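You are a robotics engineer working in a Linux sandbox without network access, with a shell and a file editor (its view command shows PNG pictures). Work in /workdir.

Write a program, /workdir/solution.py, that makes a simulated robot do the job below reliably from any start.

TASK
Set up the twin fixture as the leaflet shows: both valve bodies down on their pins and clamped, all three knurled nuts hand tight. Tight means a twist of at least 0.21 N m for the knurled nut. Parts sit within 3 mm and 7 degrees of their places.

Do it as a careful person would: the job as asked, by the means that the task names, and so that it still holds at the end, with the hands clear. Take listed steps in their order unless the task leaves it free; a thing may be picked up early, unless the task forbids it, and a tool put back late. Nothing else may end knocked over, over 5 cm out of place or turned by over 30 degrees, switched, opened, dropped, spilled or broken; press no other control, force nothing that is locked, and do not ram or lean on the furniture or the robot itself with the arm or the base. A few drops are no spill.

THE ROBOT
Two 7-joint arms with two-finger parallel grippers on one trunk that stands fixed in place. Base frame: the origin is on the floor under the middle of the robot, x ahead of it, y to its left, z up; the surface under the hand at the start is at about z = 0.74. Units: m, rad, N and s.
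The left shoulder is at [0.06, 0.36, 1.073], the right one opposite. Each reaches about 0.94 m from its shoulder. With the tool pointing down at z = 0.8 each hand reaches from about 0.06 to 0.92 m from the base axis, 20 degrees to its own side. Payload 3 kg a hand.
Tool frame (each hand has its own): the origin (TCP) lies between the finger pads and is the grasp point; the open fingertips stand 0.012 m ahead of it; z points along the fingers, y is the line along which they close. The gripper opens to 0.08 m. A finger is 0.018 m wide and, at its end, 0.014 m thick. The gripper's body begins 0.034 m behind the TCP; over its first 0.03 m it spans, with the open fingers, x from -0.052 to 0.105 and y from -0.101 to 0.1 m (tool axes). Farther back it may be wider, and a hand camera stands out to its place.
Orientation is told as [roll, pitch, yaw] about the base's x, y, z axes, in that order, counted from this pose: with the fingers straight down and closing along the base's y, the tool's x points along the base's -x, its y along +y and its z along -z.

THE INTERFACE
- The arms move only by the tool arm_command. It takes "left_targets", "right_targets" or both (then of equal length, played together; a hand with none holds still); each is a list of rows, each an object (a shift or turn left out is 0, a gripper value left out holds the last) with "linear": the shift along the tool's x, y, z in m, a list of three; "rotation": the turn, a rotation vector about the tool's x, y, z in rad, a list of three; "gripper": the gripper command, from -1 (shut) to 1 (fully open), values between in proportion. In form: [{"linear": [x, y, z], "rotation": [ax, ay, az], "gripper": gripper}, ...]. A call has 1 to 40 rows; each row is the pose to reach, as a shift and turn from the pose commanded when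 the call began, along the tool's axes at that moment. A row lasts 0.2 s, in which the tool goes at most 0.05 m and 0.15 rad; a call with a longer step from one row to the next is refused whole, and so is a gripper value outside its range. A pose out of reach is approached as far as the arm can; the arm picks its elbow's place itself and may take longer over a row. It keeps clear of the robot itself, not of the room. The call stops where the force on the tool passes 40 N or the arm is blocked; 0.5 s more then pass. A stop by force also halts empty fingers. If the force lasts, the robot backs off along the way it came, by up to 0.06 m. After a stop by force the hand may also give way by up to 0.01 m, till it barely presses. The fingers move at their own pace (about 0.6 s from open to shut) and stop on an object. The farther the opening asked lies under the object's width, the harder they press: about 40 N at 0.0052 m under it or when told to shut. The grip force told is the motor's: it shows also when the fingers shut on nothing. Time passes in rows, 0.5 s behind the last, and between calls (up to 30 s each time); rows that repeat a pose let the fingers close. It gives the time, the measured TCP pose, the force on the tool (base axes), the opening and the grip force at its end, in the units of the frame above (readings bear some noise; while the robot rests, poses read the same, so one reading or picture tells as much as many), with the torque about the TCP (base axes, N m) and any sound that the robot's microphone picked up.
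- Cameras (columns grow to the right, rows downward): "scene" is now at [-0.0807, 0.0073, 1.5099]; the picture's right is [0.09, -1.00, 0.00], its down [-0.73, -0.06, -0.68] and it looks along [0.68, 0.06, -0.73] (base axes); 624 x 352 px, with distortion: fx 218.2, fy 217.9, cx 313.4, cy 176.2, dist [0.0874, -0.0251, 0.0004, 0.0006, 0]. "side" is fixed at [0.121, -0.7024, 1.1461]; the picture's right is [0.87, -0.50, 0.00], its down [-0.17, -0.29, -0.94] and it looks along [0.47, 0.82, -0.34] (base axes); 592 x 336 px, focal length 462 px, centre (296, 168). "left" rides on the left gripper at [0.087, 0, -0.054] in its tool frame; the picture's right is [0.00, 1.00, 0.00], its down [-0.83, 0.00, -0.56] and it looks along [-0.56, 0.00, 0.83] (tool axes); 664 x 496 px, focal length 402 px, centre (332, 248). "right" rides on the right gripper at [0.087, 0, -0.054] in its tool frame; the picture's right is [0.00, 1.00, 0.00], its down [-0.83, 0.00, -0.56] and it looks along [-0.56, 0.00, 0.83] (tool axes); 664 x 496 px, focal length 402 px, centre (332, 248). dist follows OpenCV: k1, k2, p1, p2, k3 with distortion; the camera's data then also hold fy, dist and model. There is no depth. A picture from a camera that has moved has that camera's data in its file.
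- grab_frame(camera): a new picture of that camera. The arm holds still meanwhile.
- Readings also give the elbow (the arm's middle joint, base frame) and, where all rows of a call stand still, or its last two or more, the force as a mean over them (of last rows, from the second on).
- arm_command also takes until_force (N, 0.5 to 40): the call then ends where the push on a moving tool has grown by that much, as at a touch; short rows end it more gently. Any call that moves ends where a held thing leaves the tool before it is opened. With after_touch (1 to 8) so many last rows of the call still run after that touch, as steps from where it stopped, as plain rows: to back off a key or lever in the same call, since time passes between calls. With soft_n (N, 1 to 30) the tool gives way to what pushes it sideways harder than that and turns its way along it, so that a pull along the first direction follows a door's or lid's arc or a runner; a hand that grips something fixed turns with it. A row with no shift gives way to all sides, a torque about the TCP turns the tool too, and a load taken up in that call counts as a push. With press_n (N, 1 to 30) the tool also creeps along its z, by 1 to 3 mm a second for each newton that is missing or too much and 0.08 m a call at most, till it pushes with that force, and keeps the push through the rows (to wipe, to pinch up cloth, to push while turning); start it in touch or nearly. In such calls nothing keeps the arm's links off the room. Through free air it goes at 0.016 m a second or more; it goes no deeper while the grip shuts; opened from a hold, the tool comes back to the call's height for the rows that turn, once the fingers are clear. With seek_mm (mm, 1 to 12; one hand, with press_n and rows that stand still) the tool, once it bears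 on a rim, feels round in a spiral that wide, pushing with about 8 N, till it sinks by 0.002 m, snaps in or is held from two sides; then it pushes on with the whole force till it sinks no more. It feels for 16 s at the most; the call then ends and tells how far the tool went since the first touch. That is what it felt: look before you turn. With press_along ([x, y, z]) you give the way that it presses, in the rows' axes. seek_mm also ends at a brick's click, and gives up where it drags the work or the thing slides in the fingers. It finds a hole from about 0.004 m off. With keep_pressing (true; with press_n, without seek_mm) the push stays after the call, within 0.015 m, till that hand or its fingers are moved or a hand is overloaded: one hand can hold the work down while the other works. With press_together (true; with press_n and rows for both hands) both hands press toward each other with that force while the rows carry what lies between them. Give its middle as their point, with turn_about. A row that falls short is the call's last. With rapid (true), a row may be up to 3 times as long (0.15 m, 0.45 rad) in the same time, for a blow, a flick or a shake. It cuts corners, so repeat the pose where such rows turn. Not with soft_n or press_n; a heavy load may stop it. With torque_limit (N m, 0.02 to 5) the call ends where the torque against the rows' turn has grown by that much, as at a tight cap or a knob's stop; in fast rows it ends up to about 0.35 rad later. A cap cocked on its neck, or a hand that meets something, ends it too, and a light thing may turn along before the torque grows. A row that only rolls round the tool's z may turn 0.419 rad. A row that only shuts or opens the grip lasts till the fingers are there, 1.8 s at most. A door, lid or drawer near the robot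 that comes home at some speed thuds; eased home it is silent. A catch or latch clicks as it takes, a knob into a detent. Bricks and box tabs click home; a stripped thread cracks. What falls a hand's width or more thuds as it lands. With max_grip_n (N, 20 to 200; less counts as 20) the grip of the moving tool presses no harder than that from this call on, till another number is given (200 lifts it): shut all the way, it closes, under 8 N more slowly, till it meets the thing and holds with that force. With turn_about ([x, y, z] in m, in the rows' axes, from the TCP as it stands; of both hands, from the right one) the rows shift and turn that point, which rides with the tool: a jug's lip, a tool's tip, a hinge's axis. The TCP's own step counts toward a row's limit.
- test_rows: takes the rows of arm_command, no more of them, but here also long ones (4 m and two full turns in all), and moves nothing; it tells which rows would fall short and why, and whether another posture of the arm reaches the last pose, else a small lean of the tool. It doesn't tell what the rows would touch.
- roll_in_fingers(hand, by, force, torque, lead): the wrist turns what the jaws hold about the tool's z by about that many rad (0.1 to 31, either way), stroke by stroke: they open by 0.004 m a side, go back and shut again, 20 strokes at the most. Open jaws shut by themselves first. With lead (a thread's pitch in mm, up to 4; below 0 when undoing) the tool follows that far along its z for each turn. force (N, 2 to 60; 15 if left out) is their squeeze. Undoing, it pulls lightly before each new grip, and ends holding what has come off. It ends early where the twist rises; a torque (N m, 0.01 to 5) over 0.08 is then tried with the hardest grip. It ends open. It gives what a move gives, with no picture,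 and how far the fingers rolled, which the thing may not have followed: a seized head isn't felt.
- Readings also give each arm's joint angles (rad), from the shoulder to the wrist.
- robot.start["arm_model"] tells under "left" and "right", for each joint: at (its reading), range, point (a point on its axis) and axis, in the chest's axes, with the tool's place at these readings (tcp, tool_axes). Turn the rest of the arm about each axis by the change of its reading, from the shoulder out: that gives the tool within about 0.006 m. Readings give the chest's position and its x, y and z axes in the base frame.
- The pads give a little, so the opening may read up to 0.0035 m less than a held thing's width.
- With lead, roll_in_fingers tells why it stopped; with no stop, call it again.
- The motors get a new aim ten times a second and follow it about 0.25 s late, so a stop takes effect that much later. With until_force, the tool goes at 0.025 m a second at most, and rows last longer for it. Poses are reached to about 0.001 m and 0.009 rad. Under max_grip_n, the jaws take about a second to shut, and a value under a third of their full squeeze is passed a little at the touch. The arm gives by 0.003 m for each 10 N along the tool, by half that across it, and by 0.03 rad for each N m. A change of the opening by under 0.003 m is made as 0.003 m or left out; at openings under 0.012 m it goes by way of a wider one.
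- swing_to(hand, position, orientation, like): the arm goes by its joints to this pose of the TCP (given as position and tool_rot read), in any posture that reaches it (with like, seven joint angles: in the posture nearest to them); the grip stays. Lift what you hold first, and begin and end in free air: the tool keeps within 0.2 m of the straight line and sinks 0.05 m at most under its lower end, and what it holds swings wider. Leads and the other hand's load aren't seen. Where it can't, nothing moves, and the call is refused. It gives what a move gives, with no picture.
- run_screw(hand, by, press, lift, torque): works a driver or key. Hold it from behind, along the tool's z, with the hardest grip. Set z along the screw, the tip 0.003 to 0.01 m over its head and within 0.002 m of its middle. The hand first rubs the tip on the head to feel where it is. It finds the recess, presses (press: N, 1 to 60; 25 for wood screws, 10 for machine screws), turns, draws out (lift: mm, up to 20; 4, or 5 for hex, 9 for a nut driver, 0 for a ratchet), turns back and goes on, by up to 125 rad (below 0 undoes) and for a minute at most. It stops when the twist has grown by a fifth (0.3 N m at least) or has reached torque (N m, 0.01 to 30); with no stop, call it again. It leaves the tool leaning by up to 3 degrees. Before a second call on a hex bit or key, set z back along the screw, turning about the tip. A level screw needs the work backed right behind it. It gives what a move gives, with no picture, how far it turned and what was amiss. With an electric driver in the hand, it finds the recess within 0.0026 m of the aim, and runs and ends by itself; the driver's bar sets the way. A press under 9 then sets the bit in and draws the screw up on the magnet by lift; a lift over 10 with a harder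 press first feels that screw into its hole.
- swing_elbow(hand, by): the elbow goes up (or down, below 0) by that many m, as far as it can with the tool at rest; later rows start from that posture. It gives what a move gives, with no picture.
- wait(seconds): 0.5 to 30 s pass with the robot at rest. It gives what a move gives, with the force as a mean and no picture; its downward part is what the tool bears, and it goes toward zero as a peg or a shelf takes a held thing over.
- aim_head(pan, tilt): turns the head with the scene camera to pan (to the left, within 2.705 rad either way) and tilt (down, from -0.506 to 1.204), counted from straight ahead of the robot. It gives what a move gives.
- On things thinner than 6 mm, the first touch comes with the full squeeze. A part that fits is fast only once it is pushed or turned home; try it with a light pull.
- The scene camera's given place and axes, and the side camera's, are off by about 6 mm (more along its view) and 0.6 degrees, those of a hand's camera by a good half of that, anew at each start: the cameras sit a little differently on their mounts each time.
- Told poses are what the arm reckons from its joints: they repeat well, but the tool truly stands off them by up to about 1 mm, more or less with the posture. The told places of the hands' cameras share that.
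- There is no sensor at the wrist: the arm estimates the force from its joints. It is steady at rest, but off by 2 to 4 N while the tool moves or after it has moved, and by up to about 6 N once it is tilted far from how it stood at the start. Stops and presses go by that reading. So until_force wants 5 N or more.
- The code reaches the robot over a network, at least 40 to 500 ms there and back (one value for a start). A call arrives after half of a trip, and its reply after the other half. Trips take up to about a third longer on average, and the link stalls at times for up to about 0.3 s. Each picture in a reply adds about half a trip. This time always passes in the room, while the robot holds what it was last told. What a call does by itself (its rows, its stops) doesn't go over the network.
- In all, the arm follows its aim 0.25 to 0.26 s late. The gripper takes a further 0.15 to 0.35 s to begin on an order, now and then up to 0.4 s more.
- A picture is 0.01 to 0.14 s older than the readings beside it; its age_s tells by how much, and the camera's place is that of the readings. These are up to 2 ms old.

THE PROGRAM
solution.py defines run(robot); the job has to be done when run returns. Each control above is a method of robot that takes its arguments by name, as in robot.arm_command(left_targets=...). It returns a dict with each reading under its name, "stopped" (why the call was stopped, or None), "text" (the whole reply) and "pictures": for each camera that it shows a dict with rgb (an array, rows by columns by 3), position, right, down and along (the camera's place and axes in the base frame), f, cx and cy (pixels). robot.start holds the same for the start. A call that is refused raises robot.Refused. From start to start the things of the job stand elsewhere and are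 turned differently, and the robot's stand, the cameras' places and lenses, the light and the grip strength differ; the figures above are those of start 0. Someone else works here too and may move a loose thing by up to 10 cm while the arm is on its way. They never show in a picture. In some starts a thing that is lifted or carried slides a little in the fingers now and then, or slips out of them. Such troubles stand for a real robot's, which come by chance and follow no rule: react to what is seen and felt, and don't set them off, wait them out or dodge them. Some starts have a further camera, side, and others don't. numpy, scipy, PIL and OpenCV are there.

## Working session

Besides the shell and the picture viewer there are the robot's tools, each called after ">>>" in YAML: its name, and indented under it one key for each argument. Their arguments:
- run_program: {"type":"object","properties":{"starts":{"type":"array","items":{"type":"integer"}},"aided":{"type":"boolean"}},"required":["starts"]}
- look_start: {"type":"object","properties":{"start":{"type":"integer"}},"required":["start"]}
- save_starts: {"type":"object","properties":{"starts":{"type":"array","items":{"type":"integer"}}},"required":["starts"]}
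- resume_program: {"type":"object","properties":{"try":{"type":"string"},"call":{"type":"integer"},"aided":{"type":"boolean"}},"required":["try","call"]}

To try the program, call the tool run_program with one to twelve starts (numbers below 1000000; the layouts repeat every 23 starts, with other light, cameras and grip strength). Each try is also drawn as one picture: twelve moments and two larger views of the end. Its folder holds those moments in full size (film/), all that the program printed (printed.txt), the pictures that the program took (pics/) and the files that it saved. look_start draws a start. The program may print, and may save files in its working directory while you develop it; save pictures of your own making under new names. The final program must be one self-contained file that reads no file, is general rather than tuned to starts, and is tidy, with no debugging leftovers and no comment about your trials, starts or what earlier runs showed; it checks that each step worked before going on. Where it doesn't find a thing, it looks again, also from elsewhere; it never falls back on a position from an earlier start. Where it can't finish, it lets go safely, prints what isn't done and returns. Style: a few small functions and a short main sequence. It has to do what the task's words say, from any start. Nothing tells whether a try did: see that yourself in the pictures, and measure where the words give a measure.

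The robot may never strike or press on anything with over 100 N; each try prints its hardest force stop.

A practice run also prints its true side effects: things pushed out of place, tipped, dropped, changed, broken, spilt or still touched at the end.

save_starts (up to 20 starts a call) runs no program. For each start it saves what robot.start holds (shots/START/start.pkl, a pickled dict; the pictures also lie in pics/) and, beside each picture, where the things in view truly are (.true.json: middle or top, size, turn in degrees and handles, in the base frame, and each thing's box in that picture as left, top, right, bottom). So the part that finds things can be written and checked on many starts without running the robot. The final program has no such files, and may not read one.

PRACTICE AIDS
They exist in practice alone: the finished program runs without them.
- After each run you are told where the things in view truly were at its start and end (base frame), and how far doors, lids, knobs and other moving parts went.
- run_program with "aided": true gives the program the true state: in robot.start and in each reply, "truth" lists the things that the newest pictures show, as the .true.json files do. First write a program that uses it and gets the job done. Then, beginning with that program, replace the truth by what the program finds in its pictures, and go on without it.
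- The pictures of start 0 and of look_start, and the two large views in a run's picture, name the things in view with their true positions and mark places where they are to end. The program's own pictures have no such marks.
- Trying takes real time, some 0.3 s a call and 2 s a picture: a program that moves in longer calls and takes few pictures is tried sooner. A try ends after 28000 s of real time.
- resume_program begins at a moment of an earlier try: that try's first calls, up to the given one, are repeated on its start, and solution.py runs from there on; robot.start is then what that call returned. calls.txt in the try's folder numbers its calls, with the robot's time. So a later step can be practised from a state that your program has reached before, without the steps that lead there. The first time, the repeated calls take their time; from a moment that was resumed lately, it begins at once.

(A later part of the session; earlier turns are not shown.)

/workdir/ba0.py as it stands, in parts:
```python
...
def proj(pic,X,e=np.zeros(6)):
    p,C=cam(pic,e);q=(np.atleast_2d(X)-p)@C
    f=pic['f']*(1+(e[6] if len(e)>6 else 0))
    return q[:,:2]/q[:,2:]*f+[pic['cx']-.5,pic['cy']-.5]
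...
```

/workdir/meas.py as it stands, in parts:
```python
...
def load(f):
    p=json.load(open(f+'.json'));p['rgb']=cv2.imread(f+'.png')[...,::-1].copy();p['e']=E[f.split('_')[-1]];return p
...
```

>>> run_program:
  starts: [2,3,4,6,12,14,16,17]

```text
start 2: the program ran to its end; ended at 44 s after 29 calls; force stops 0; side effects: none; picture: runs/007_start2/film.png
truly, at the start (base frame, m): locating pin middle [0.496, 0.006, 0.757], turned -99.0 degrees; locating pin middle [0.772, 0.211, 0.757], turned 153.0 degrees; locating pin middle [0.748, 0.284, 0.757], turned -75.0 degrees; locating pin middle [0.504, 0.077, 0.749], turned -90.0 degrees; heel post middle [0.542, 0.42, 0.764], turned -148.0 degrees; valve body middle [0.435, 0.144, 0.75], turned 123.0 degrees; strap clamp middle [0.625, -0.514, 0.746], turned 163.0 degrees; heel post middle [0.473, 0.379, 0.764], turned -138.0 degrees; valve body middle [0.431, -0.028, 0.75], turned 165.0 degrees; strap clamp middle [0.421, -0.557, 0.746], turned -37.0 degrees; bridge clamp middle [0.486, -0.273, 0.748], turned 82.0 degrees; thick washer middle [0.651, -0.296, 0.763], turned -83.0 degrees; thick washer middle [0.658, -0.355, 0.763], turned -83.0 degrees; thick washer middle [0.666, -0.415, 0.763], turned -83.0 degrees; knurled nut middle [0.424, -0.117, 0.749], turned -1.0 degrees; knurled nut middle [0.514, -0.432, 0.749], turned 84.0 degrees
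truly, at the end (base frame, m): locating pin middle [0.496, 0.006, 0.757], turned -99.0 degrees; locating pin middle [0.772, 0.211, 0.757], turned 153.0 degrees; locating pin middle [0.748, 0.284, 0.757], turned -75.0 degrees; locating pin middle [0.504, 0.077, 0.749], turned -90.0 degrees; heel post middle [0.542, 0.42, 0.764], turned -148.0 degrees; valve body middle [0.435, 0.144, 0.75], turned 123.0 degrees; strap clamp middle [0.625, -0.514, 0.746], turned 163.0 degrees; heel post middle [0.473, 0.379, 0.764], turned -138.0 degrees; valve body middle [0.431, -0.028, 0.75], turned 165.0 degrees; strap clamp middle [0.421, -0.557, 0.746], turned -37.0 degrees; bridge clamp middle [0.486, -0.273, 0.748], turned 82.0 degrees; thick washer middle [0.651, -0.296, 0.763], turned -83.0 degrees; thick washer middle [0.658, -0.355, 0.763], turned -83.0 degrees; thick washer middle [0.666, -0.415, 0.763], turned -83.0 degrees; knurled nut middle [0.424, -0.117, 0.749], turned -1.0 degrees; knurled nut middle [0.514, -0.432, 0.749], turned 84.0 degrees
(np.int64(10), array([ 0.58843553, -0.05347467]), np.float64(0.022741755002397383))

start 3: the program ran to its end; ended at 35 s after 29 calls; force stops 0; side effects: none; picture: runs/007_start3/film.png
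truly, at the start (base frame, m): locating pin middle [0.51, 0.284, 0.749], turned 89.0 degrees; locating pin middle [0.432, 0.403, 0.757], turned -5.0 degrees; locating pin middle [0.771, 0.496, 0.757], turned -5.0 degrees; locating pin middle [0.432, 0.294, 0.757], turned 10.0 degrees; heel post middle [0.454, 0.235, 0.764], turned 6.0 degrees; valve body middle [0.445, 0.664, 0.75], turned -165.0 degrees; strap clamp middle [0.541, -0.038, 0.746], turned -33.0 degrees; heel post middle [0.542, 0.618, 0.764], turned 75.0 degrees; valve body middle [0.43, 0.153, 0.75], turned 166.0 degrees; strap clamp middle [0.426, 0.001, 0.746], turned -131.0 degrees; bridge clamp middle [0.51, -0.141, 0.748], turned -167.0 degrees; thick washer middle [0.783, -0.073, 0.763], turned -122.0 degrees; thick washer middle [0.751, -0.124, 0.763], turned -122.0 degrees; thick washer middle [0.72, -0.175, 0.763], turned -122.0 degrees; knurled nut middle [0.438, -0.268, 0.749], turned -90.0 degrees; knurled nut middle [0.735, -0.272, 0.749], turned 54.0 degrees
truly, at the end (base frame, m): locating pin middle [0.51, 0.284, 0.749], turned 89.0 degrees; locating pin middle [0.432, 0.403, 0.757], turned -5.0 degrees; locating pin middle [0.771, 0.496, 0.757], turned -5.0 degrees; locating pin middle [0.432, 0.294, 0.757], turned 10.0 degrees; heel post middle [0.454, 0.235, 0.764], turned 6.0 degrees; valve body middle [0.445, 0.664, 0.75], turned -165.0 degrees; strap clamp middle [0.541, -0.038, 0.746], turned -33.0 degrees; heel post middle [0.542, 0.618, 0.764], turned 75.0 degrees; valve body middle [0.43, 0.153, 0.75], turned 166.0 degrees; strap clamp middle [0.426, 0.001, 0.746], turned -131.0 degrees; bridge clamp middle [0.51, -0.141, 0.748], turned -167.0 degrees; thick washer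 middle [0.783, -0.073, 0.763], turned -122.0 degrees; thick washer middle [0.751, -0.124, 0.763], turned -122.0 degrees; thick washer middle [0.72, -0.175, 0.763], turned -122.0 degrees; knurled nut middle [0.438, -0.268, 0.749], turned -90.0 degrees; knurled nut middle [0.735, -0.272, 0.749], turned 54.0 degrees
(np.int64(10), array([0.59310973, 0.20244211]), np.float64(0.27136313480311125))

start 4: the program ran to its end; ended at 34 s after 29 calls; force stops 0; side effects: none; picture: runs/007_start4/film.png
truly, at the start (base frame, m): locating pin middle [0.742, 0.142, 0.757], turned -89.0 degrees; locating pin middle [0.525, 0.281, 0.757], turned -127.0 degrees; locating pin middle [0.723, 0.112, 0.749], turned 92.0 degrees; locating pin middle [0.76, 0.037, 0.757], turned 23.0 degrees; heel post middle [0.522, 0.459, 0.764], turned 169.0 degrees; valve body middle [0.464, 0.416, 0.75], turned -100.0 degrees; strap clamp middle [0.798, -0.421, 0.746], turned 12.0 degrees; heel post middle [0.486, 0.08, 0.764], turned -157.0 degrees; valve body middle [0.505, 0.214, 0.75], turned 8.0 degrees; strap clamp middle [0.605, -0.256, 0.746], turned -170.0 degrees; bridge clamp middle [0.447, -0.416, 0.748], turned 95.0 degrees; thick washer middle [0.808, -0.2, 0.763], turned -104.0 degrees; thick washer middle [0.794, -0.258, 0.763], turned -104.0 degrees; thick washer middle [0.779, -0.316, 0.763], turned -104.0 degrees; knurled nut middle [0.667, -0.17, 0.749], turned 132.0 degrees; knurled nut middle [0.548, -0.326, 0.749], turned 71.0 degrees
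truly, at the end (base frame, m): locating pin middle [0.742, 0.142, 0.757], turned -89.0 degrees; locating pin middle [0.525, 0.281, 0.757], turned -127.0 degrees; locating pin middle [0.723, 0.112, 0.749], turned 92.0 degrees; locating pin middle [0.76, 0.037, 0.757], turned 23.0 degrees; heel post middle [0.522, 0.459, 0.764], turned 169.0 degrees; valve body middle [0.464, 0.416, 0.75], turned -100.0 degrees; strap clamp middle [0.798, -0.421, 0.746], turned 12.0 degrees; heel post middle [0.486, 0.08, 0.764], turned -157.0 degrees; valve body middle [0.505, 0.214, 0.75], turned 8.0 degrees; strap clamp middle [0.605, -0.256, 0.746], turned -170.0 degrees; bridge clamp middle [0.447, -0.416, 0.748], turned 95.0 degrees; thick washer middle [0.808, -0.2, 0.763], turned -104.0 degrees; thick washer middle [0.794, -0.258, 0.763], turned -104.0 degrees; thick washer middle [0.779, -0.316, 0.763], turned -104.0 degrees; knurled nut middle [0.667, -0.17, 0.749], turned 132.0 degrees; knurled nut middle [0.548, -0.326, 0.749], turned 71.0 degrees
(np.int64(9), array([0.63992538, 0.05220662]), np.float64(0.22135280198871765))

start 6: the program ran to its end; ended at 36 s after 29 calls; force stops 0; side effects: none; picture: runs/007_start6/film.png
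truly, at the start (base frame, m): locating pin middle [0.738, 0.326, 0.757], turned 26.0 degrees; locating pin middle [0.442, 0.107, 0.757], turned 13.0 degrees; locating pin middle [0.547, -0.017, 0.749], turned -89.0 degrees; locating pin middle [0.79, 0.208, 0.757], turned 87.0 degrees; heel post middle [0.536, 0.361, 0.748], turned -94.0 degrees; valve body middle [0.488, 0.251, 0.75], turned -85.0 degrees; strap clamp middle [0.498, -0.351, 0.746], turned 70.0 degrees; heel post middle [0.448, 0.439, 0.764], turned 17.0 degrees; valve body middle [0.751, 0.033, 0.75], turned 177.0 degrees; strap clamp middle [0.461, -0.073, 0.746], turned -118.0 degrees; bridge clamp middle [0.519, -0.144, 0.748], turned -167.0 degrees; thick washer middle [0.775, -0.29, 0.763], turned -106.0 degrees; thick washer middle [0.759, -0.347, 0.763], turned -106.0 degrees; thick washer middle [0.742, -0.405, 0.763], turned -106.0 degrees; knurled nut middle [0.664, -0.242, 0.749], turned 83.0 degrees; knurled nut middle [0.564, -0.262, 0.749], turned -136.0 degrees
truly, at the end (base frame, m): locating pin middle [0.738, 0.326, 0.757], turned 26.0 degrees; locating pin middle [0.442, 0.107, 0.757], turned 13.0 degrees; locating pin middle [0.547, -0.017, 0.749], turned -89.0 degrees; locating pin middle [0.79, 0.208, 0.757], turned 87.0 degrees; heel post middle [0.536, 0.361, 0.748], turned -94.0 degrees; valve body middle [0.488, 0.251, 0.75], turned -85.0 degrees; strap clamp middle [0.498, -0.351, 0.746], turned 70.0 degrees; heel post middle [0.448, 0.439, 0.764], turned 17.0 degrees; valve body middle [0.751, 0.033, 0.75], turned 177.0 degrees; strap clamp middle [0.461, -0.073, 0.746], turned -118.0 degrees; bridge clamp middle [0.519, -0.144, 0.748], turned -167.0 degrees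; thick washer middle [0.775, -0.29, 0.763], turned -106.0 degrees; thick washer middle [0.759, -0.347, 0.763], turned -106.0 degrees; thick washer middle [0.742, -0.405, 0.763], turned -106.0 degrees; knurled nut middle [0.664, -0.242, 0.749], turned 83.0 degrees; knurled nut middle [0.564, -0.262, 0.749], turned -136.0 degrees
(np.int64(9), array([0.63557848, 0.00299127]), np.float64(-0.18976611636826793))

start 12: the program ran to its end; ended at 48 s after 29 calls; force stops 0; side effects: none; picture: runs/007_start12/film.png
truly, at the start (base frame, m): locating pin middle [0.718, 0.335, 0.757], turned 29.0 degrees; locating pin middle [0.647, 0.17, 0.757], turned -32.0 degrees; locating pin middle [0.475, 0.169, 0.757], turned -80.0 degrees; locating pin middle [0.761, 0.466, 0.757], turned 13.0 degrees; heel post middle [0.651, 0.013, 0.764], turned -122.0 degrees; valve body middle [0.357, 0.218, 0.75], turned 103.0 degrees; strap clamp middle [0.49, -0.201, 0.746], turned 7.0 degrees; heel post middle [0.676, 0.328, 0.764], turned -137.0 degrees; valve body middle [0.363, 0.399, 0.75], turned 78.0 degrees; strap clamp middle [0.356, -0.216, 0.746], turned 55.0 degrees; bridge clamp middle [0.349, -0.089, 0.748], turned 113.0 degrees; thick washer middle [0.662, -0.223, 0.763], turned -101.0 degrees; thick washer middle [0.651, -0.281, 0.763], turned -101.0 degrees; thick washer middle [0.639, -0.34, 0.763], turned -101.0 degrees; knurled nut middle [0.432, 0.034, 0.749], turned 17.0 degrees; knurled nut middle [0.421, -0.033, 0.749], turned 107.0 degrees
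truly, at the end (base frame, m): locating pin middle [0.718, 0.335, 0.757], turned 29.0 degrees; locating pin middle [0.647, 0.17, 0.757], turned -32.0 degrees; locating pin middle [0.475, 0.169, 0.757], turned -80.0 degrees; locating pin middle [0.761, 0.466, 0.757], turned 13.0 degrees; heel post middle [0.651, 0.013, 0.764], turned -122.0 degrees; valve body middle [0.357, 0.218, 0.75], turned 103.0 degrees; strap clamp middle [0.49, -0.201, 0.746], turned 7.0 degrees; heel post middle [0.676, 0.328, 0.764], turned -137.0 degrees; valve body middle [0.363, 0.399, 0.75], turned 78.0 degrees; strap clamp middle [0.356, -0.216, 0.746], turned 55.0 degrees; bridge clamp middle [0.349, -0.089, 0.748], turned 113.0 degrees; thick washer middle [0.662, -0.223, 0.763], turned -101.0 degrees; thick washer middle [0.651, -0.281, 0.763], turned -101.0 degrees; thick washer middle [0.639, -0.34, 0.763], turned -101.0 degrees; knurled nut middle [0.432, 0.034, 0.749], turned 17.0 degrees; knurled nut middle [0.421, -0.033, 0.749], turned 107.0 degrees
(np.int64(10), array([0.5454298 , 0.05093058]), np.float64(-0.32666549843322157))

start 14: the program ran to its end; ended at 43 s after 29 calls; force stops 0; side effects: none; picture: runs/007_start14/film.png
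truly, at the start (base frame, m): locating pin middle [0.502, 0.386, 0.757], turned 177.0 degrees; locating pin middle [0.77, 0.588, 0.757], turned -165.0 degrees; locating pin middle [0.761, 0.165, 0.757], turned 6.0 degrees; locating pin middle [0.761, 0.344, 0.757], turned -86.0 degrees; heel post middle [0.765, 0.527, 0.764], turned -87.0 degrees; valve body middle [0.518, 0.264, 0.75], turned 106.0 degrees; strap clamp middle [0.815, -0.192, 0.746], turned 101.0 degrees; heel post middle [0.894, 0.58, 0.764], turned -85.0 degrees; valve body middle [0.454, 0.539, 0.75], turned 75.0 degrees; strap clamp middle [0.484, 0.111, 0.746], turned 13.0 degrees; bridge clamp middle [0.607, -0.08, 0.748], turned -53.0 degrees; thick washer middle [0.674, -0.07, 0.763], turned -91.0 degrees; thick washer middle [0.673, -0.13, 0.763], turned -91.0 degrees; thick washer middle [0.672, -0.19, 0.763], turned -91.0 degrees; knurled nut middle [0.751, -0.225, 0.749], turned 145.0 degrees; knurled nut middle [0.536, -0.07, 0.749], turned -58.0 degrees
truly, at the end (base frame, m): locating pin middle [0.502, 0.386, 0.757], turned 177.0 degrees; locating pin middle [0.77, 0.588, 0.757], turned -165.0 degrees; locating pin middle [0.761, 0.165, 0.757], turned 6.0 degrees; locating pin middle [0.761, 0.344, 0.757], turned -86.0 degrees; heel post middle [0.765, 0.527, 0.764], turned -87.0 degrees; valve body middle [0.518, 0.264, 0.75], turned 106.0 degrees; strap clamp middle [0.815, -0.192, 0.746], turned 101.0 degrees; heel post middle [0.894, 0.58, 0.764], turned -85.0 degrees; valve body middle [0.454, 0.539, 0.75], turned 75.0 degrees; strap clamp middle [0.484, 0.111, 0.746], turned 13.0 degrees; bridge clamp middle [0.607, -0.08, 0.748], turned -53.0 degrees; thick washer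 middle [0.674, -0.07, 0.763], turned -91.0 degrees; thick washer middle [0.673, -0.13, 0.763], turned -91.0 degrees; thick washer middle [0.672, -0.19, 0.763], turned -91.0 degrees; knurled nut middle [0.751, -0.225, 0.749], turned 145.0 degrees; knurled nut middle [0.536, -0.07, 0.749], turned -58.0 degrees
(np.int64(10), array([0.64249359, 0.1515624 ]), np.float64(-0.07538019652488748))

start 16: the program ran to its end; ended at 34 s after 29 calls; force stops 0; side effects: none; picture: runs/007_start16/film.png
truly, at the start (base frame, m): locating pin middle [0.599, 0.04, 0.757], turned 7.0 degrees; locating pin middle [0.638, 0.112, 0.757], turned 150.0 degrees; locating pin middle [0.949, 0.3, 0.757], turned 85.0 degrees; locating pin middle [0.702, 0.231, 0.757], turned 170.0 degrees; heel post middle [0.558, 0.173, 0.764], turned 132.0 degrees; valve body middle [0.627, 0.38, 0.75], turned -153.0 degrees; strap clamp middle [0.606, -0.335, 0.746], turned -91.0 degrees; heel post middle [0.835, 0.393, 0.764], turned 164.0 degrees; valve body middle [0.588, -0.024, 0.75], turned 21.0 degrees; strap clamp middle [0.682, -0.304, 0.746], turned 126.0 degrees; bridge clamp middle [0.582, -0.109, 0.748], turned -175.0 degrees; thick washer middle [0.836, -0.278, 0.763], turned -96.0 degrees; thick washer middle [0.829, -0.337, 0.763], turned -96.0 degrees; thick washer middle [0.823, -0.397, 0.763], turned -96.0 degrees; knurled nut middle [0.849, -0.112, 0.749], turned 6.0 degrees; knurled nut middle [0.802, -0.515, 0.749], turned 39.0 degrees
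truly, at the end (base frame, m): locating pin middle [0.599, 0.04, 0.757], turned 7.0 degrees; locating pin middle [0.638, 0.112, 0.757], turned 150.0 degrees; locating pin middle [0.949, 0.3, 0.757], turned 85.0 degrees; locating pin middle [0.702, 0.231, 0.757], turned 170.0 degrees; heel post middle [0.558, 0.173, 0.764], turned 132.0 degrees; valve body middle [0.627, 0.38, 0.75], turned -153.0 degrees; strap clamp middle [0.606, -0.335, 0.746], turned -91.0 degrees; heel post middle [0.835, 0.393, 0.764], turned 164.0 degrees; valve body middle [0.588, -0.024, 0.75], turned 21.0 degrees; strap clamp middle [0.682, -0.304, 0.746], turned 126.0 degrees; bridge clamp middle [0.582, -0.109, 0.748], turned -175.0 degrees; thick washer middle [0.836, -0.278, 0.763], turned -96.0 degrees; thick washer middle [0.829, -0.337, 0.763], turned -96.0 degrees; thick washer middle [0.823, -0.397, 0.763], turned -96.0 degrees; knurled nut middle [0.849, -0.112, 0.749], turned 6.0 degrees; knurled nut middle [0.802, -0.515, 0.749], turned 39.0 degrees
(np.int64(10), array([ 0.73669894, -0.05060134]), np.float64(-0.3521858652310814))

start 17: the program ran to its end; ended at 39 s after 29 calls; force stops 0; side effects: none; picture: runs/007_start17/film.png
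truly, at the start (base frame, m): locating pin middle [0.88, 0.368, 0.757], turned 114.0 degrees; locating pin middle [0.831, 0.021, 0.757], turned 110.0 degrees; locating pin middle [0.865, 0.132, 0.757], turned -2.0 degrees; locating pin middle [0.611, 0.437, 0.757], turned -163.0 degrees; heel post middle [0.592, 0.075, 0.764], turned -28.0 degrees; valve body middle [0.597, 0.302, 0.75], turned 0.0 degrees; strap clamp middle [0.612, -0.205, 0.746], turned -102.0 degrees; heel post middle [0.606, -0.061, 0.764], turned -166.0 degrees; valve body middle [0.629, 0.149, 0.75], turned 158.0 degrees; strap clamp middle [0.707, -0.541, 0.746], turned -143.0 degrees; bridge clamp middle [0.573, -0.391, 0.748], turned -96.0 degrees; thick washer middle [0.822, -0.329, 0.763], turned -125.0 degrees; thick washer middle [0.788, -0.378, 0.763], turned -125.0 degrees; thick washer middle [0.754, -0.428, 0.763], turned -125.0 degrees; knurled nut middle [0.554, -0.101, 0.749], turned 134.0 degrees; knurled nut middle [0.628, -0.347, 0.749], turned 70.0 degrees
truly, at the end (base frame, m): locating pin middle [0.88, 0.368, 0.757], turned 114.0 degrees; locating pin middle [0.831, 0.021, 0.757], turned 110.0 degrees; locating pin middle [0.865, 0.132, 0.757], turned -2.0 degrees; locating pin middle [0.611, 0.437, 0.757], turned -163.0 degrees; heel post middle [0.592, 0.075, 0.764], turned -28.0 degrees; valve body middle [0.597, 0.302, 0.75], turned 0.0 degrees; strap clamp middle [0.612, -0.205, 0.746], turned -102.0 degrees; heel post middle [0.606, -0.061, 0.764], turned -166.0 degrees; valve body middle [0.629, 0.149, 0.75], turned 158.0 degrees; strap clamp middle [0.707, -0.541, 0.746], turned -143.0 degrees; bridge clamp middle [0.573, -0.391, 0.748], turned -96.0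 degrees; thick washer middle [0.822, -0.329, 0.763], turned -125.0 degrees; thick washer middle [0.788, -0.378, 0.763], turned -125.0 degrees; thick washer middle [0.754, -0.428, 0.763], turned -125.0 degrees; knurled nut middle [0.554, -0.101, 0.749], turned 134.0 degrees; knurled nut middle [0.628, -0.347, 0.749], turned 70.0 degrees
(np.int64(10), array([ 0.74188235, -0.05616174]), np.float64(-0.4845015170212431))
```

```bash
cd /workdir; ls runs
```

```text
002_start1
004_start0
005_start0
006_start0
007_start12
007_start14
007_start16
007_start17
007_start2
007_start3
007_start4
007_start6
```

```bash
cd /workdir; cat > t4.py <<'E'
from ba0 import *
import sys,glob
out=[]
for s in sys.argv[1:]:
    L=pickle.load(open(glob.glob(f'runs/007_start{s}/log.pkl')[0],'rb'))
    x=np.arange(1.2,0.25,-0.0015);y=np.arange(0.9,-0.8,-0.0015);X,Y=np.meshgrid(x,y,indexing='ij');P=np.c_[X.ravel(),Y.ravel(),np.full(X.size,.74)]
    best=np.full(X.shape,1e9);im=np.zeros(X.shape+(3,),np.uint8)
    for n,tag,o,pic in L:
        if tag!='survey':continue
        u=proj(pic,P).reshape(X.shape+(2,)).astype(np.float32);w=cv2.remap(pic['rgb'],u[...,0],u[...,1],cv2.INTER_LINEAR)
        ok=(u[...,0]>0)&(u[...,0]<663)&(u[...,1]>0)&(u[...,1]<495)&~((u[...,1]>335)&(abs(u[...,0]-332)>125))
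        d=np.hypot(X-pic['position'][0],Y-pic['position'][1]);m=ok&(d<best);im[m]=w[m];best[m]=d[m]
    out.append(im)
cv2.imwrite('tmp/o.png',np.vstack(out)[...,::-1])
E
python3 t4.py 4 16 12
```

```text
(no output)
```

View /workdir/tmp/o.png

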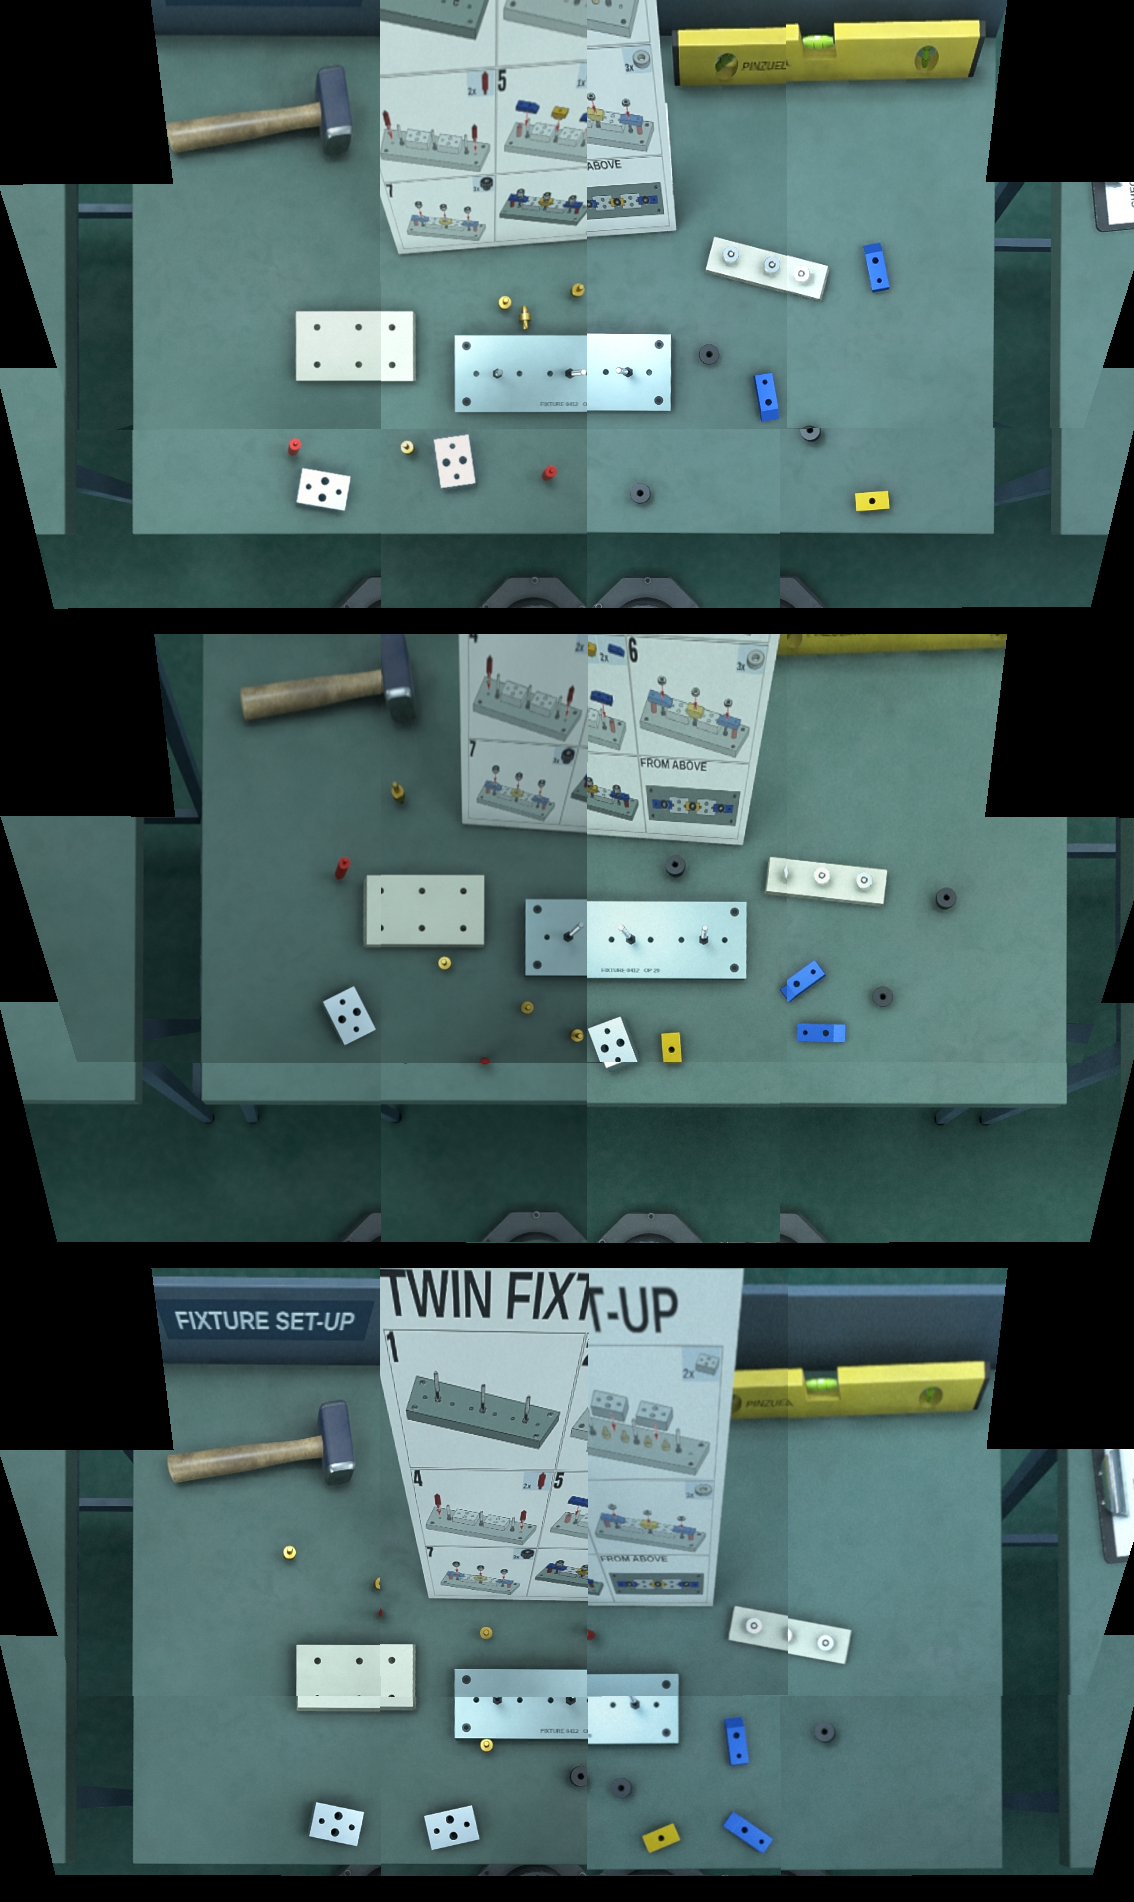

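```bash
mkdir -p /workdir/src; cd /workdir/src; cat > a_core.py <<'E'
"""Sets up the twin fixture in the leaflet's order: pins, valve bodies, heel posts, clamps, washers, nuts.

Parts are found by fitting their outlines in the hand cameras, which are first calibrated on the fixture's
holes. Poses are 4 x 4 matrices in the base frame; a part's own origin is the middle of its foot.
"""
from dataclasses import dataclass, field
from itertools import combinations, product

import cv2
import numpy as np
from scipy.ndimage import map_coordinates
from scipy.optimize import least_squares
from scipy.spatial.transform import Rotation

MM = 0.001
QUARTER = np.pi / 2


class Failed(Exception):
    """A step did not work out."""


# ---------------------------------------------------------------- poses

def shift(x=0.0, y=0.0, z=0.0):
    pose = np.eye(4)
    pose[:3, 3] = x, y, z
    return pose


def turn(x=0.0, y=0.0, z=0.0):
    pose = np.eye(4)
    pose[:3, :3] = Rotation.from_rotvec([x, y, z]).as_matrix()
    return pose


def twist(six):
    return shift(*six[:3]) @ turn(*six[3:6])


def apply(pose, points):
    return points @ pose[:3, :3].T + pose[:3, 3]


def rotvec(pose):
    return Rotation.from_matrix(pose[:3, :3]).as_rotvec()


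def heading(vector):
    return np.arctan2(vector[1], vector[0])


def apart(a, b):
    """The distance between two poses, seen from above."""
    return np.linalg.norm(a[:2, 3] - b[:2, 3])


inv = np.linalg.inv
DOWN = turn(y=np.pi)


def tool_pose(point, yaw, pitch=0.0):
    """The tool at a point; a positive pitch raises its camera."""
    return shift(*point) @ turn(z=yaw) @ turn(y=pitch) @ DOWN


# ---------------------------------------------------------------- the parts (sizes in mm)

def ring(diameter, z, x=0, y=0):
    angles = np.linspace(0, 2 * np.pi, 32, endpoint=False)
    return MM * np.c_[x + diameter / 2 * np.cos(angles), y + diameter / 2 * np.sin(angles), np.full(32, z)]


def lathe(*profile):
    return np.vstack([ring(*step) for step in profile])


def prism(width, *profile):
    return MM * np.array([[x, y, z] for x, z in profile for y in (-width / 2, width / 2)])


def block(length, width, low, high):
    return prism(width, *product((-length / 2, length / 2), (low, high)))


@dataclass(eq=False)
class Kind:
    name: str
    solids: list                                    # convex pieces
    marks: list = field(default_factory=list)       # flat outlines, each with the way it faces (+1 up, -1 down)
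    colour: str = ''
    rests: list = field(default_factory=list)       # the ways it can lie, upright first
    symmetry: int = 1                               # like turns about its axis; 0 if round
    shiny: bool = False                             # its sides mirror the bench, so only its marks show

    def __post_init__(self):
        self.points = np.vstack(self.solids)
        self.height = self.points[:, 2].max()
        self.middle = np.array([0, 0, self.height / 2])


def bores(low, high, *holes):
    return [(ring(d, z, x, y), way) for d, x, y in holes for z, way in ((high, 1), (low, -1))]


UPRIGHT, FLIPPED, ON_END = np.eye(4), turn(x=np.pi), turn(y=-QUARTER)
ON_SIDES = [turn(x=QUARTER), turn(x=-QUARTER)]

PIN = Kind('locating pin',
           [lathe((6.4, 0), (7.8, 1), (7.8, 12)), lathe((17, 12), (17.9, 12.5), (17.9, 21.3), (17, 21.8)),
            lathe((8, 22), (8, 31.5), (5.6, 34))],
           colour='yellow', rests=[UPRIGHT, ON_END], symmetry=0)
POST = Kind('heel post',
            [lathe((6.4, 0), (7.8, 1), (7.8, 12)), lathe((15.7, 12), (15.7, 41.8)),
             lathe((6, 42), (6, 47), (4, 49))],
            colour='red', rests=[UPRIGHT, ON_END], symmetry=0)
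BODY = Kind('valve body', [block(70, 50, 0, 20)],
            [(block(69.8, 49.8, 19.9, 19.9), 1)] + bores(0, 20, (8.6, -22, 0), (8.6, 22, 0), (12, 0, -12), (12, 0, 12)),
            colour='bright', rests=[UPRIGHT], symmetry=2, shiny=True)
STRAP = Kind('strap clamp', [prism(25.6, (-35, 0), (-35, 12), (19, 12), (35, 5.2), (35, 0))],
             bores(0, 12, (9.4, 7, 0), (7, -23, 0)), colour='blue', rests=[UPRIGHT, FLIPPED, ON_END] + ON_SIDES)
BRIDGE = Kind('bridge clamp', [block(47.7, 25.7, 5.2, 17), block(28.5, 25.7, 0, 5.2)], bores(0, 17, (9.4, 0, 0)),
              colour='yellow', rests=[UPRIGHT, FLIPPED, ON_END, ON_SIDES[0]], symmetry=2)
WASHER = Kind('washer', [lathe((22.8, 0.4), (22.8, 4.6))], bores(0.8, 4.2, (8.8, 0, 0)),
              colour='bright', rests=[UPRIGHT], symmetry=0)
NUT = Kind('knurled nut', [lathe((18, 0), (18, 8)), lathe((29.6, 8.5), (29.6, 18.5))], bores(1, 17.8, (7.8, 0, 0)),
           colour='dark', rests=[UPRIGHT, FLIPPED, ON_END], symmetry=0)

# The fixture's origin is the middle of its top; its y runs along the studs.
HOLES = [(8.4, 0, y) for y in (-134, -72, -28, 28, 72, 134)]
SCREWS = [(13.5, x, y) for x in (-40, 40) for y in (-148, 148)]
STUDS = (-104, 0, 104)
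PLATE_HEIGHT = 20 * MM
PLATE = Kind('fixture', [block(112, 324, -20, 0)], [(ring(d, 0, x, y), 1) for d, x, y in HOLES + SCREWS], shiny=True)
E
cat > b_vision.py <<'E'


# ---------------------------------------------------------------- pictures

CAMERA = np.array([[0, -0.8268, -0.5625, 0.0867], [1, 0, 0, 0], [0, -0.5625, 0.8268, -0.0538], [0, 0, 0, 1]])
ON_BENCH = (0.02, 0.02, 0, 0, 0, 0.3)


def disc(size):
    return cv2.getStructuringElement(cv2.MORPH_ELLIPSE, (size, size))


def hull(pixels):
    return cv2.convexHull(pixels.astype(np.float32))


def paint(image, pixels, value=1):
    cv2.fillConvexPoly(image, np.round(hull(pixels) * 16).astype(np.int32), value, shift=4)


def pad_boxes(width):
    """The two fingertips at an opening, in the tool's frame."""
    return [apply(shift(y=side * (width / 2 + 7 * MM)), block(18, 14, -6, 12)) for side in (-1, 1)]


class View:
    """A picture of a hand's camera; mount is how that camera sits off its told place."""

    def __init__(self, picture, mount, width):
        axes = np.array([picture['right'], picture['down'], picture['along']]).T
        self.told = shift(*picture['position']) @ turn(*Rotation.from_matrix(axes).as_rotvec())
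        self.tool = self.told @ inv(CAMERA)
        self.rgb = cv2.GaussianBlur(np.asarray(picture['rgb'], np.float32), (0, 0), 0.7)
        self.f, self.centre = picture['f'], np.array([picture['cx'], picture['cy']]) - 0.5
        self.size = np.array(self.rgb.shape[1::-1])
        self.width = width
        self.set_mount(mount)

    def set_mount(self, mount):
        self.camera = self.told @ twist(mount)
        self.to_camera = inv(self.camera)
        self.eye = self.camera[:3, 3]

    def project(self, points):
        local = apply(self.to_camera, np.atleast_2d(points))
        return self.centre + self.f * local[:, :2] / np.maximum(local[:, 2:], 0.01)

    def on_level(self, pixels, z):
        """Where the rays through these pixels meet the height z."""
        pixels = np.atleast_2d(pixels)
        rays = np.c_[(pixels - self.centre) / self.f, np.ones(len(pixels))] @ self.camera[:3, :3].T
        return self.eye + rays * (z - self.eye[2]) / np.minimum(rays[:, 2:], -0.01)

    def shows(self, pixels, margin=3):
        return ((pixels > margin) & (pixels < self.size - 1 - margin)).all(axis=1)

    def cover(self, solids, grow=0):
        """The mask of the pixels that these convex solids take up."""
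        mask = np.zeros(self.rgb.shape[:2], np.uint8)
        for solid in solids:
            paint(mask, self.project(solid))
        return cv2.dilate(mask, disc(2 * grow + 1))

    def fingers(self):
        roots = [np.vstack([pad[::2], pad + [0, np.sign(pad[0, 1]) * 14 * MM, -30 * MM]]) for pad in pad_boxes(self.width)]
        return self.cover([apply(self.tool, solid) for solid in pad_boxes(self.width) + roots], grow=10)


def outline(view, kind, pose):
    """Points along the edges that a part shows, with the edges' normals in the picture."""
    eye = apply(inv(pose), view.eye)
    solids = [] if kind.shiny else kind.solids
    shapes = [apply(pose, s) for s in solids + [m for m, way in kind.marks if way * (eye[2] - m[0, 2]) > 0.015]]
    flat = [view.project(shape) for shape in shapes]
    points, normals = [np.empty((0, 3))], [np.empty((0, 2))]
    for index, (shape, pixels) in enumerate(zip(shapes, flat)):
        loop = cv2.convexHull(pixels.astype(np.float32), returnPoints=False).ravel()
        loop = np.r_[loop, loop[0]]
        steps = np.diff(pixels[loop], axis=0)
        lengths = np.r_[0, np.cumsum(np.linalg.norm(steps, axis=1))]
        at = np.linspace(0, lengths[-1], int(np.clip(lengths[-1] / 2, 12, 150)), endpoint=False)
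        along = steps[np.searchsorted(lengths, at, 'right').clip(1, len(steps)) - 1]
        spots = np.c_[tuple(np.interp(at, lengths, shape[loop, axis]) for axis in range(3))]
        others = [hull(flat[i]) for i in range(len(solids)) if i != index and index < len(solids)]
        free = [all(cv2.pointPolygonTest(h, tuple(p), True) < -0.7 for h in others) for p in view.project(spots)]
        points.append(spots[free])
        normals.append((along[:, ::-1] * [1, -1] / (np.linalg.norm(along, axis=1, keepdims=True) + 1e-9))[free])
    return np.vstack(points), np.vstack(normals)


def hidden(view, points, boxes):
    """Which points lie behind any of the boxes, which are square to the tool."""
    to_tool = inv(view.tool)
    eye, rays = apply(to_tool, view.eye), (points - view.eye) @ to_tool[:3, :3].T + 1e-12
    behind = np.zeros(len(points), bool)
    for box in boxes:
        near, far = np.sort([(box.min(0) - 0.4 * MM - eye) / rays, (box.max(0) + 0.4 * MM - eye) / rays], axis=0)
        behind |= (near.max(1) < far.min(1)) & (near.max(1) < 1)
    return behind


def edges(view, kind, pose, reach):
    """For each outline point in sight: the point, its normal, the nearest strong edge, and whether there is one."""
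    points, normals = outline(view, kind, pose)
    pixels = view.project(points)
    seen = view.shows(pixels) & ~hidden(view, points, pad_boxes(view.width))
    points, normals, pixels = points[seen], normals[seen], pixels[seen]
    offsets = np.arange(-reach - 0.5, reach + 0.6, 0.25)
    probes = pixels[:, None] + offsets[:, None] * normals[:, None]
    colours = np.stack([map_coordinates(view.rgb[..., c], probes.T[::-1], order=1, mode='nearest').T for c in range(3)], -1)
    slope = np.linalg.norm(colours[:, 4:] - colours[:, :-4], axis=2) / np.sqrt(colours[:, 2:-2].sum(2) + 30)
    offsets = offsets[2:-2]
    best = (slope * np.exp(-0.5 * (offsets / reach) ** 2)).argmax(1)
    peak = slope[np.arange(len(best)), best]
    weights = np.maximum(slope - 0.7 * peak[:, None], 0) * (abs(offsets - offsets[best, None]) <= 1.5)
    found = (weights * offsets).sum(1) / (weights.sum(1) + 1e-9)
    return points, normals, pixels + found[:, None] * normals, (peak > 0.3) & (abs(found) < reach - 0.3)


def fit(views, kind, pose, slack=ON_BENCH, axes=np.eye(4), reaches=(5, 3, 2)):
    """Moves a pose till its outline lies on the pictures' edges; gives it and the share of the outline that does.

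    slack is how far it may be off along and about the given axes.
    """
    frame = shift(*apply(pose, kind.middle)) @ turn(*rotvec(axes))
    slack, moved = np.array(slack, float), np.zeros(6)
    posed = lambda six: frame @ twist(six) @ inv(frame) @ pose
    for reach in reaches:
        found = [(view, *edges(view, kind, posed(moved), reach)) for view in views]
        to_part, sharp = inv(posed(moved)), np.concatenate([entry[4] for entry in found])
        if sharp.sum() < 12:
            return pose, 0.0

        def misses(six):
            motion = posed(six) @ to_part
            return np.concatenate([((v.project(apply(motion, p)) - q) * n).sum(1) for v, p, n, q, _ in found])[sharp]

        miss = misses(moved)
        slopes = np.array([(misses(moved + 1e-5 * unit) - miss) / 1e-5 * s for unit, s in zip(np.eye(6), slack)]).T
        step, so_far = np.zeros(6), moved / np.maximum(slack, 1e-12)
        for scale in np.geomspace(reach / 2, 0.5, 6):
            weighted = slopes.T * 0.2 / (1 + ((miss + slopes @ step) / scale) ** 2)
            step = -np.linalg.solve(weighted @ slopes + np.eye(6), weighted @ miss + so_far)
        moved = moved + step * slack
    return posed(moved), float((abs(misses(moved)) < 0.8).sum() / len(sharp))


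def dark_spots(view):
    """The middles of the small, round, dark spots in a picture: holes and screw heads."""
    grey = view.rgb.mean(2)
    dark = grey < 0.66 * cv2.morphologyEx(grey, cv2.MORPH_CLOSE, disc(31))
    spots = []
    for contour in cv2.findContours(dark.astype(np.uint8), cv2.RETR_EXTERNAL, cv2.CHAIN_APPROX_NONE)[0]:
        if len(contour) >= 10:
            middle, (short, long), _ = cv2.fitEllipse(contour)
            if cv2.contourArea(contour) > 0.68 * short * long and 3 < short and long < min(40, 3 * short):
                spots.append(middle)
    return np.reshape(spots, (-1, 2))


def find_plate(view, z):
    """The fixture's pose that explains most dark spots in a picture, and how many these are."""
    pattern = MM * np.array([(x, y, 0) for _, x, y in HOLES + SCREWS])
    spots, best = view.on_level(dark_spots(view), z), (None, 0)
    for a, b in combinations(spots[np.argsort(spots[:, 1])], 2):
        for c, d in combinations(pattern[:len(HOLES)], 2):
            if abs(np.linalg.norm(b - a) - (d - c)[1]) < 5 * MM:
                pose = shift(*(a + b) / 2) @ turn(z=heading(b - a) - QUARTER) @ shift(*-(c + d) / 2)
                count = (np.linalg.norm(apply(pose, pattern)[:, None] - spots, axis=2).min(1) < 4 * MM).sum()
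                best = max(best, (pose, count), key=lambda entry: entry[1])
    return best


def solve_mount(views, plate):
    """The camera mount and the fixture's pose that agree best with these pictures of its holes."""
    found = []
    for view in views:
        pose, count = find_plate(view, plate[2, 3])
        if count >= 5 and apart(pose, plate) < 0.03:
            pose, _ = fit([view], PLATE, pose, (0.01, 0.01, 0.01, 0.03, 0.03, 0.03))
            points, normals, pixels, sharp = edges(view, PLATE, pose, 2)
            found.append((view, apply(inv(pose), points[sharp]), normals[sharp], pixels[sharp]))
    if len(found) < 3:
        raise Failed('the fixture shows in too few pictures to calibrate on')

    def misses(x):
        pose = plate @ twist([*x[6:9], 0, 0, x[9]])
        for view in views:
            view.set_mount(x[:6])
        return np.concatenate([((v.project(apply(pose, p)) - q) * n).sum(1) for v, p, n, q in found] + [x[:6] * 100])

    x = least_squares(misses, np.zeros(10), loss='soft_l1', f_scale=0.5, x_scale=MM).x
    if np.median(abs(misses(x))) > 0.7:
        raise Failed('the camera could not be calibrated')
    return x[:6], plate @ twist([*x[6:9], 0, 0, x[9]])
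E
cd ..; cat > off.py <<'E'
import pickle,glob,time,json,sys,os
for f in sorted(glob.glob('/workdir/src/[a-e]_*.py')): exec(compile(open(f).read(),f,'exec'))
np.set_printoptions(suppress=True,linewidth=170,precision=2)
def truth(s):
    T={}
    for c in ('scene','left','right','side'):
        for t in json.load(open(f'/workdir/shots/{s%23}/pics/000_{c}.true.json'))['things']:T[tuple(t['centre'])]=t
    return list(T.values())
def load(s):
    cache=f'/workdir/tmp/cal{s}.pkl'
    L=pickle.load(open(sorted(glob.glob(f'/workdir/runs/*_start{s}/log.pkl'))[0],'rb'))
    V=[View(p,np.zeros(6),0.08) for n,t,o,p in L]
    for v,(n,t,o,p) in zip(V,L):v.arm=n;v.tag=t;v.raw=p['rgb']
    if not os.path.exists(cache):
        plate=max((find_plate(v,0.76) for v in V[:8]),key=lambda e:e[1])[0]
        pickle.dump({n:solve_mount([v for v in V if v.arm==n],plate) for n in('left','right')},open(cache,'wb'))
    cal=pickle.load(open(cache,'rb'))
    for v in V:v.set_mount(cal[v.arm][0])
    return V,cal
def tile(view,kind,pose,size=220,raw=None,text=''):
    pts,_=outline(view,kind,pose);u=view.project(pts);a=view.project(apply(pose,kind.points));c=(a.max(0)+a.min(0))/2;h=np.ptp(a,axis=0).max()/2+10;k=size/(2*h)
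    M=np.array([[-k,0,size/2+k*c[0]],[0,-k,size/2+k*c[1]]]);im=cv2.warpAffine(np.ascontiguousarray(view.raw if raw is None else raw),M,(size,size),flags=cv2.INTER_CUBIC)
    hid=hidden(view,pts,pad_boxes(view.width))
    for q,h in zip(u@M[:,:2].T+M[:,2],hid):cv2.circle(im,tuple(q.round().astype(int)),1,(255,255,0) if h else (255,0,255),-1)
    cv2.putText(im,text,(3,14),0,0.45,(255,255,0),1)
    return im
def sheet(T,cols,out='/workdir/tmp/o.png'):
    T=list(T)
    while len(T)%cols:T.append(T[0]*0)
    cv2.imwrite(out,np.vstack([np.hstack(T[i:i+cols]) for i in range(0,len(T),cols)])[...,::-1])
E
cat > t5.py <<'E'
from off import *
for s in (2,3,4,6,12,14,16,17):
    t=time.time();V,cal=load(s)
    for n,(m,p) in cal.items():print(s,n,m*1e3,p[:3,3]*1e3,round(heading(p[:3,0])*1e3,1),[int(find_plate(v,.76)[1]) for v in V if v.arm==n])
    print(time.time()-t)
E
python3 t5.py
```

```text
Traceback (most recent call last):
  File "/workdir/t5.py", line 3, in <module>
    t=time.time();V,cal=load(s)
                        ~~~~^^^
  File "/workdir/off.py", line 16, in load
    pickle.dump({n:solve_mount([v for v in V if v.arm==n],plate) for n in('left','right')},open(cache,'wb'))
                   ~~~~~~~~~~~^^^^^^^^^^^^^^^^^^^^^^^^^^^^^^^^^^
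  File "/workdir/src/b_vision.py", line 194, in solve_mount
    raise Failed('the camera could not be calibrated')
off.Failed: the camera could not be calibrated
```

```bash
cd /workdir; rm -f tmp/cal*.pkl; cat > t5.py <<'E'
from off import *
s=2
L=pickle.load(open(sorted(glob.glob(f'/workdir/runs/*_start{s}/log.pkl'))[0],'rb'))
for n,t,o,p in L:
    v=View(p,np.zeros(6),0.08);pose,c=find_plate(v,.76)
    if c>=5:
        q,sc=fit([v],PLATE,pose,(0.01, 0.01, 0.01, 0.03, 0.03, 0.03));print(n,t,c,pose[:3,3]*1e3,q[:3,3]*1e3,rotvec(q)*1e3,sc,o[n+'_position'],(v.tool[:3,3]-o[n+'_position'])*1e3,p['age_s'])
E
python3 t5.py
```

```text
left survey 10 [588.06 -51.65 760.  ] [588.92 -53.46 758.52] [-3.21  7.98 -0.02] 0.44029850746268656 [0.4697, 0.1596, 1.0997] [-0.43 -0.46  0.01] 0.019
right survey 5 [589.36 -43.38 760.  ] [589.24 -43.28 760.23] [ 3.22  0.76 -0.52] 0.43661971830985913 [0.4696, -0.4194, 1.0996] [0.23 0.65 0.46] 0.047
left survey 5 [591.54 -51.86 760.  ] [590.15 -54.24 756.49] [-3.32  0.51  0.13] 0.6506024096385542 [0.6999, 0.1798, 1.0994] [-0.44 -0.04 -0.08] 0.041
right survey 8 [584.71 -48.32 760.  ] [584.89 -48.31 764.56] [5.14 0.34 1.99] 0.717391304347826 [0.6999, -0.1398, 1.1002] [0.04 0.89 0.11] 0.033
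right survey 10 [588.84 -48.23 760.  ] [587.53 -47.39 763.26] [ 0.12  5.87 -2.56] 0.4195804195804196 [0.4701, -0.1192, 1.0999] [0.52 0.78 0.13] 0.055
right cal 10 [586.08 -49.95 760.  ] [583.07 -49.55 762.71] [1.71 4.4  4.31] 0.635 [0.4781, -0.0829, 0.8913] [-0.09  0.57 -0.12] 0.047
right cal 9 [588.32 -47.55 760.  ] [586.42 -46.15 764.69] [0.01 5.29 0.22] 0.6289592760180995 [0.5527, -0.0465, 0.9231] [-0.12  0.73  0.46] 0.038
right cal 8 [587.67 -49.42 760.  ] [586.35 -50.37 765.44] [ 5.96  4.43 -1.49] 0.5388127853881278 [0.5771, -0.0866, 0.9407] [0.05 0.81 0.07] 0.051
right cal 8 [588.31 -50.85 760.  ] [588.24 -54.25 763.6 ] [ 7.34  3.08 -1.02] 0.5242290748898678 [0.5849, -0.1398, 0.9326] [-0.32  0.79 -0.11] 0.053
left cal 10 [588.   -52.88 760.  ] [592.58 -53.81 757.3 ] [-1.31  3.86  1.29] 0.6057692307692307 [0.4773, -0.0238, 0.8905] [ 0.02 -0.14  0.03] 0.028
left cal 9 [591.23 -52.59 760.  ] [593.27 -51.6  755.63] [-3.54  9.74 -1.11] 0.5700483091787439 [0.5526, -0.0599, 0.9233] [-0.88 -0.46  0.25] 0.046
left cal 9 [587.88 -52.44 760.  ] [589.61 -54.1  754.73] [-6.95  1.98  0.4 ] 0.5714285714285714 [0.5766, -0.0197, 0.9408] [-0.45 -0.73  0.18] 0.022
left cal 8 [586.14 -49.31 760.  ] [585.97 -52.31 756.48] [ 1.98 -0.07 -1.89] 0.5726872246696035 [0.5844, 0.0328, 0.932] [-0.55 -0.3   0.35] 0.024
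```

```bash
cd /workdir; python3 - <<'E'
import re
s=open('src/b_vision.py').read()
s=s.replace("/ np.sqrt(colours[:, 2:-2].sum(2) + 30)","/ np.sqrt(colours.sum(2).mean(1, keepdims=True) + 30)")
open('src/b_vision.py','w').write(s)
E
cat > t5.py <<'E'
from off import *
TT=[]
for s in (2,3,4,6,12,14,16,17):
  L=pickle.load(open(sorted(glob.glob(f'/workdir/runs/*_start{s}/log.pkl'))[0],'rb'))
  for n,t,o,p in L[9::4]:
    v=View(p,np.zeros(6),0.08);pose,c=find_plate(v,.76)
    if c>=5:
        q,sc=fit([v],PLATE,pose,(0.01, 0.01, 0.01, 0.03, 0.03, 0.03))
        P,N,Q,ok=edges(v,PLATE,q,2);r=((Q-v.project(P))*N).sum(1);h=abs(apply(inv(q),P)[:,0])<0.01
        print(s,n,round(sc,2),np.median(r[h&ok]).round(2),r[h&ok].std().round(2),np.median(r[~h&ok]).round(2),r[~h&ok].std().round(2),ok.mean().round(2))
E
python3 t5.py
```

```text
2 right 0.82 -0.21 0.26 -0.75 0.37 1.0
2 left 0.82 -0.24 0.17 -0.69 0.37 1.0
3 right 0.81 -0.22 0.28 -0.71 0.33 1.0
3 left 0.61 -0.11 0.57 -0.57 0.61 0.79
4 right 0.94 0.07 0.21 -0.46 0.29 1.0
4 left 0.89 -0.06 0.17 -0.57 0.32 1.0
6 right 0.88 -0.1 0.23 -0.57 0.3 1.0
6 left 0.85 -0.18 0.21 -0.63 0.32 1.0
12 right 0.84 -0.28 0.25 -0.71 0.37 1.0
12 left 0.91 0.11 0.18 -0.45 0.31 1.0
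14 right 0.9 -0.1 0.23 -0.53 0.3 1.0
14 left 0.79 0.05 0.22 -0.43 0.6 1.0
16 right 0.95 -0.04 0.22 -0.49 0.27 1.0
16 left 0.89 -0.13 0.17 -0.61 0.33 1.0
17 right 0.91 -0.0 0.23 -0.51 0.31 1.0
17 left 0.95 0.03 0.16 -0.47 0.27 1.0
```

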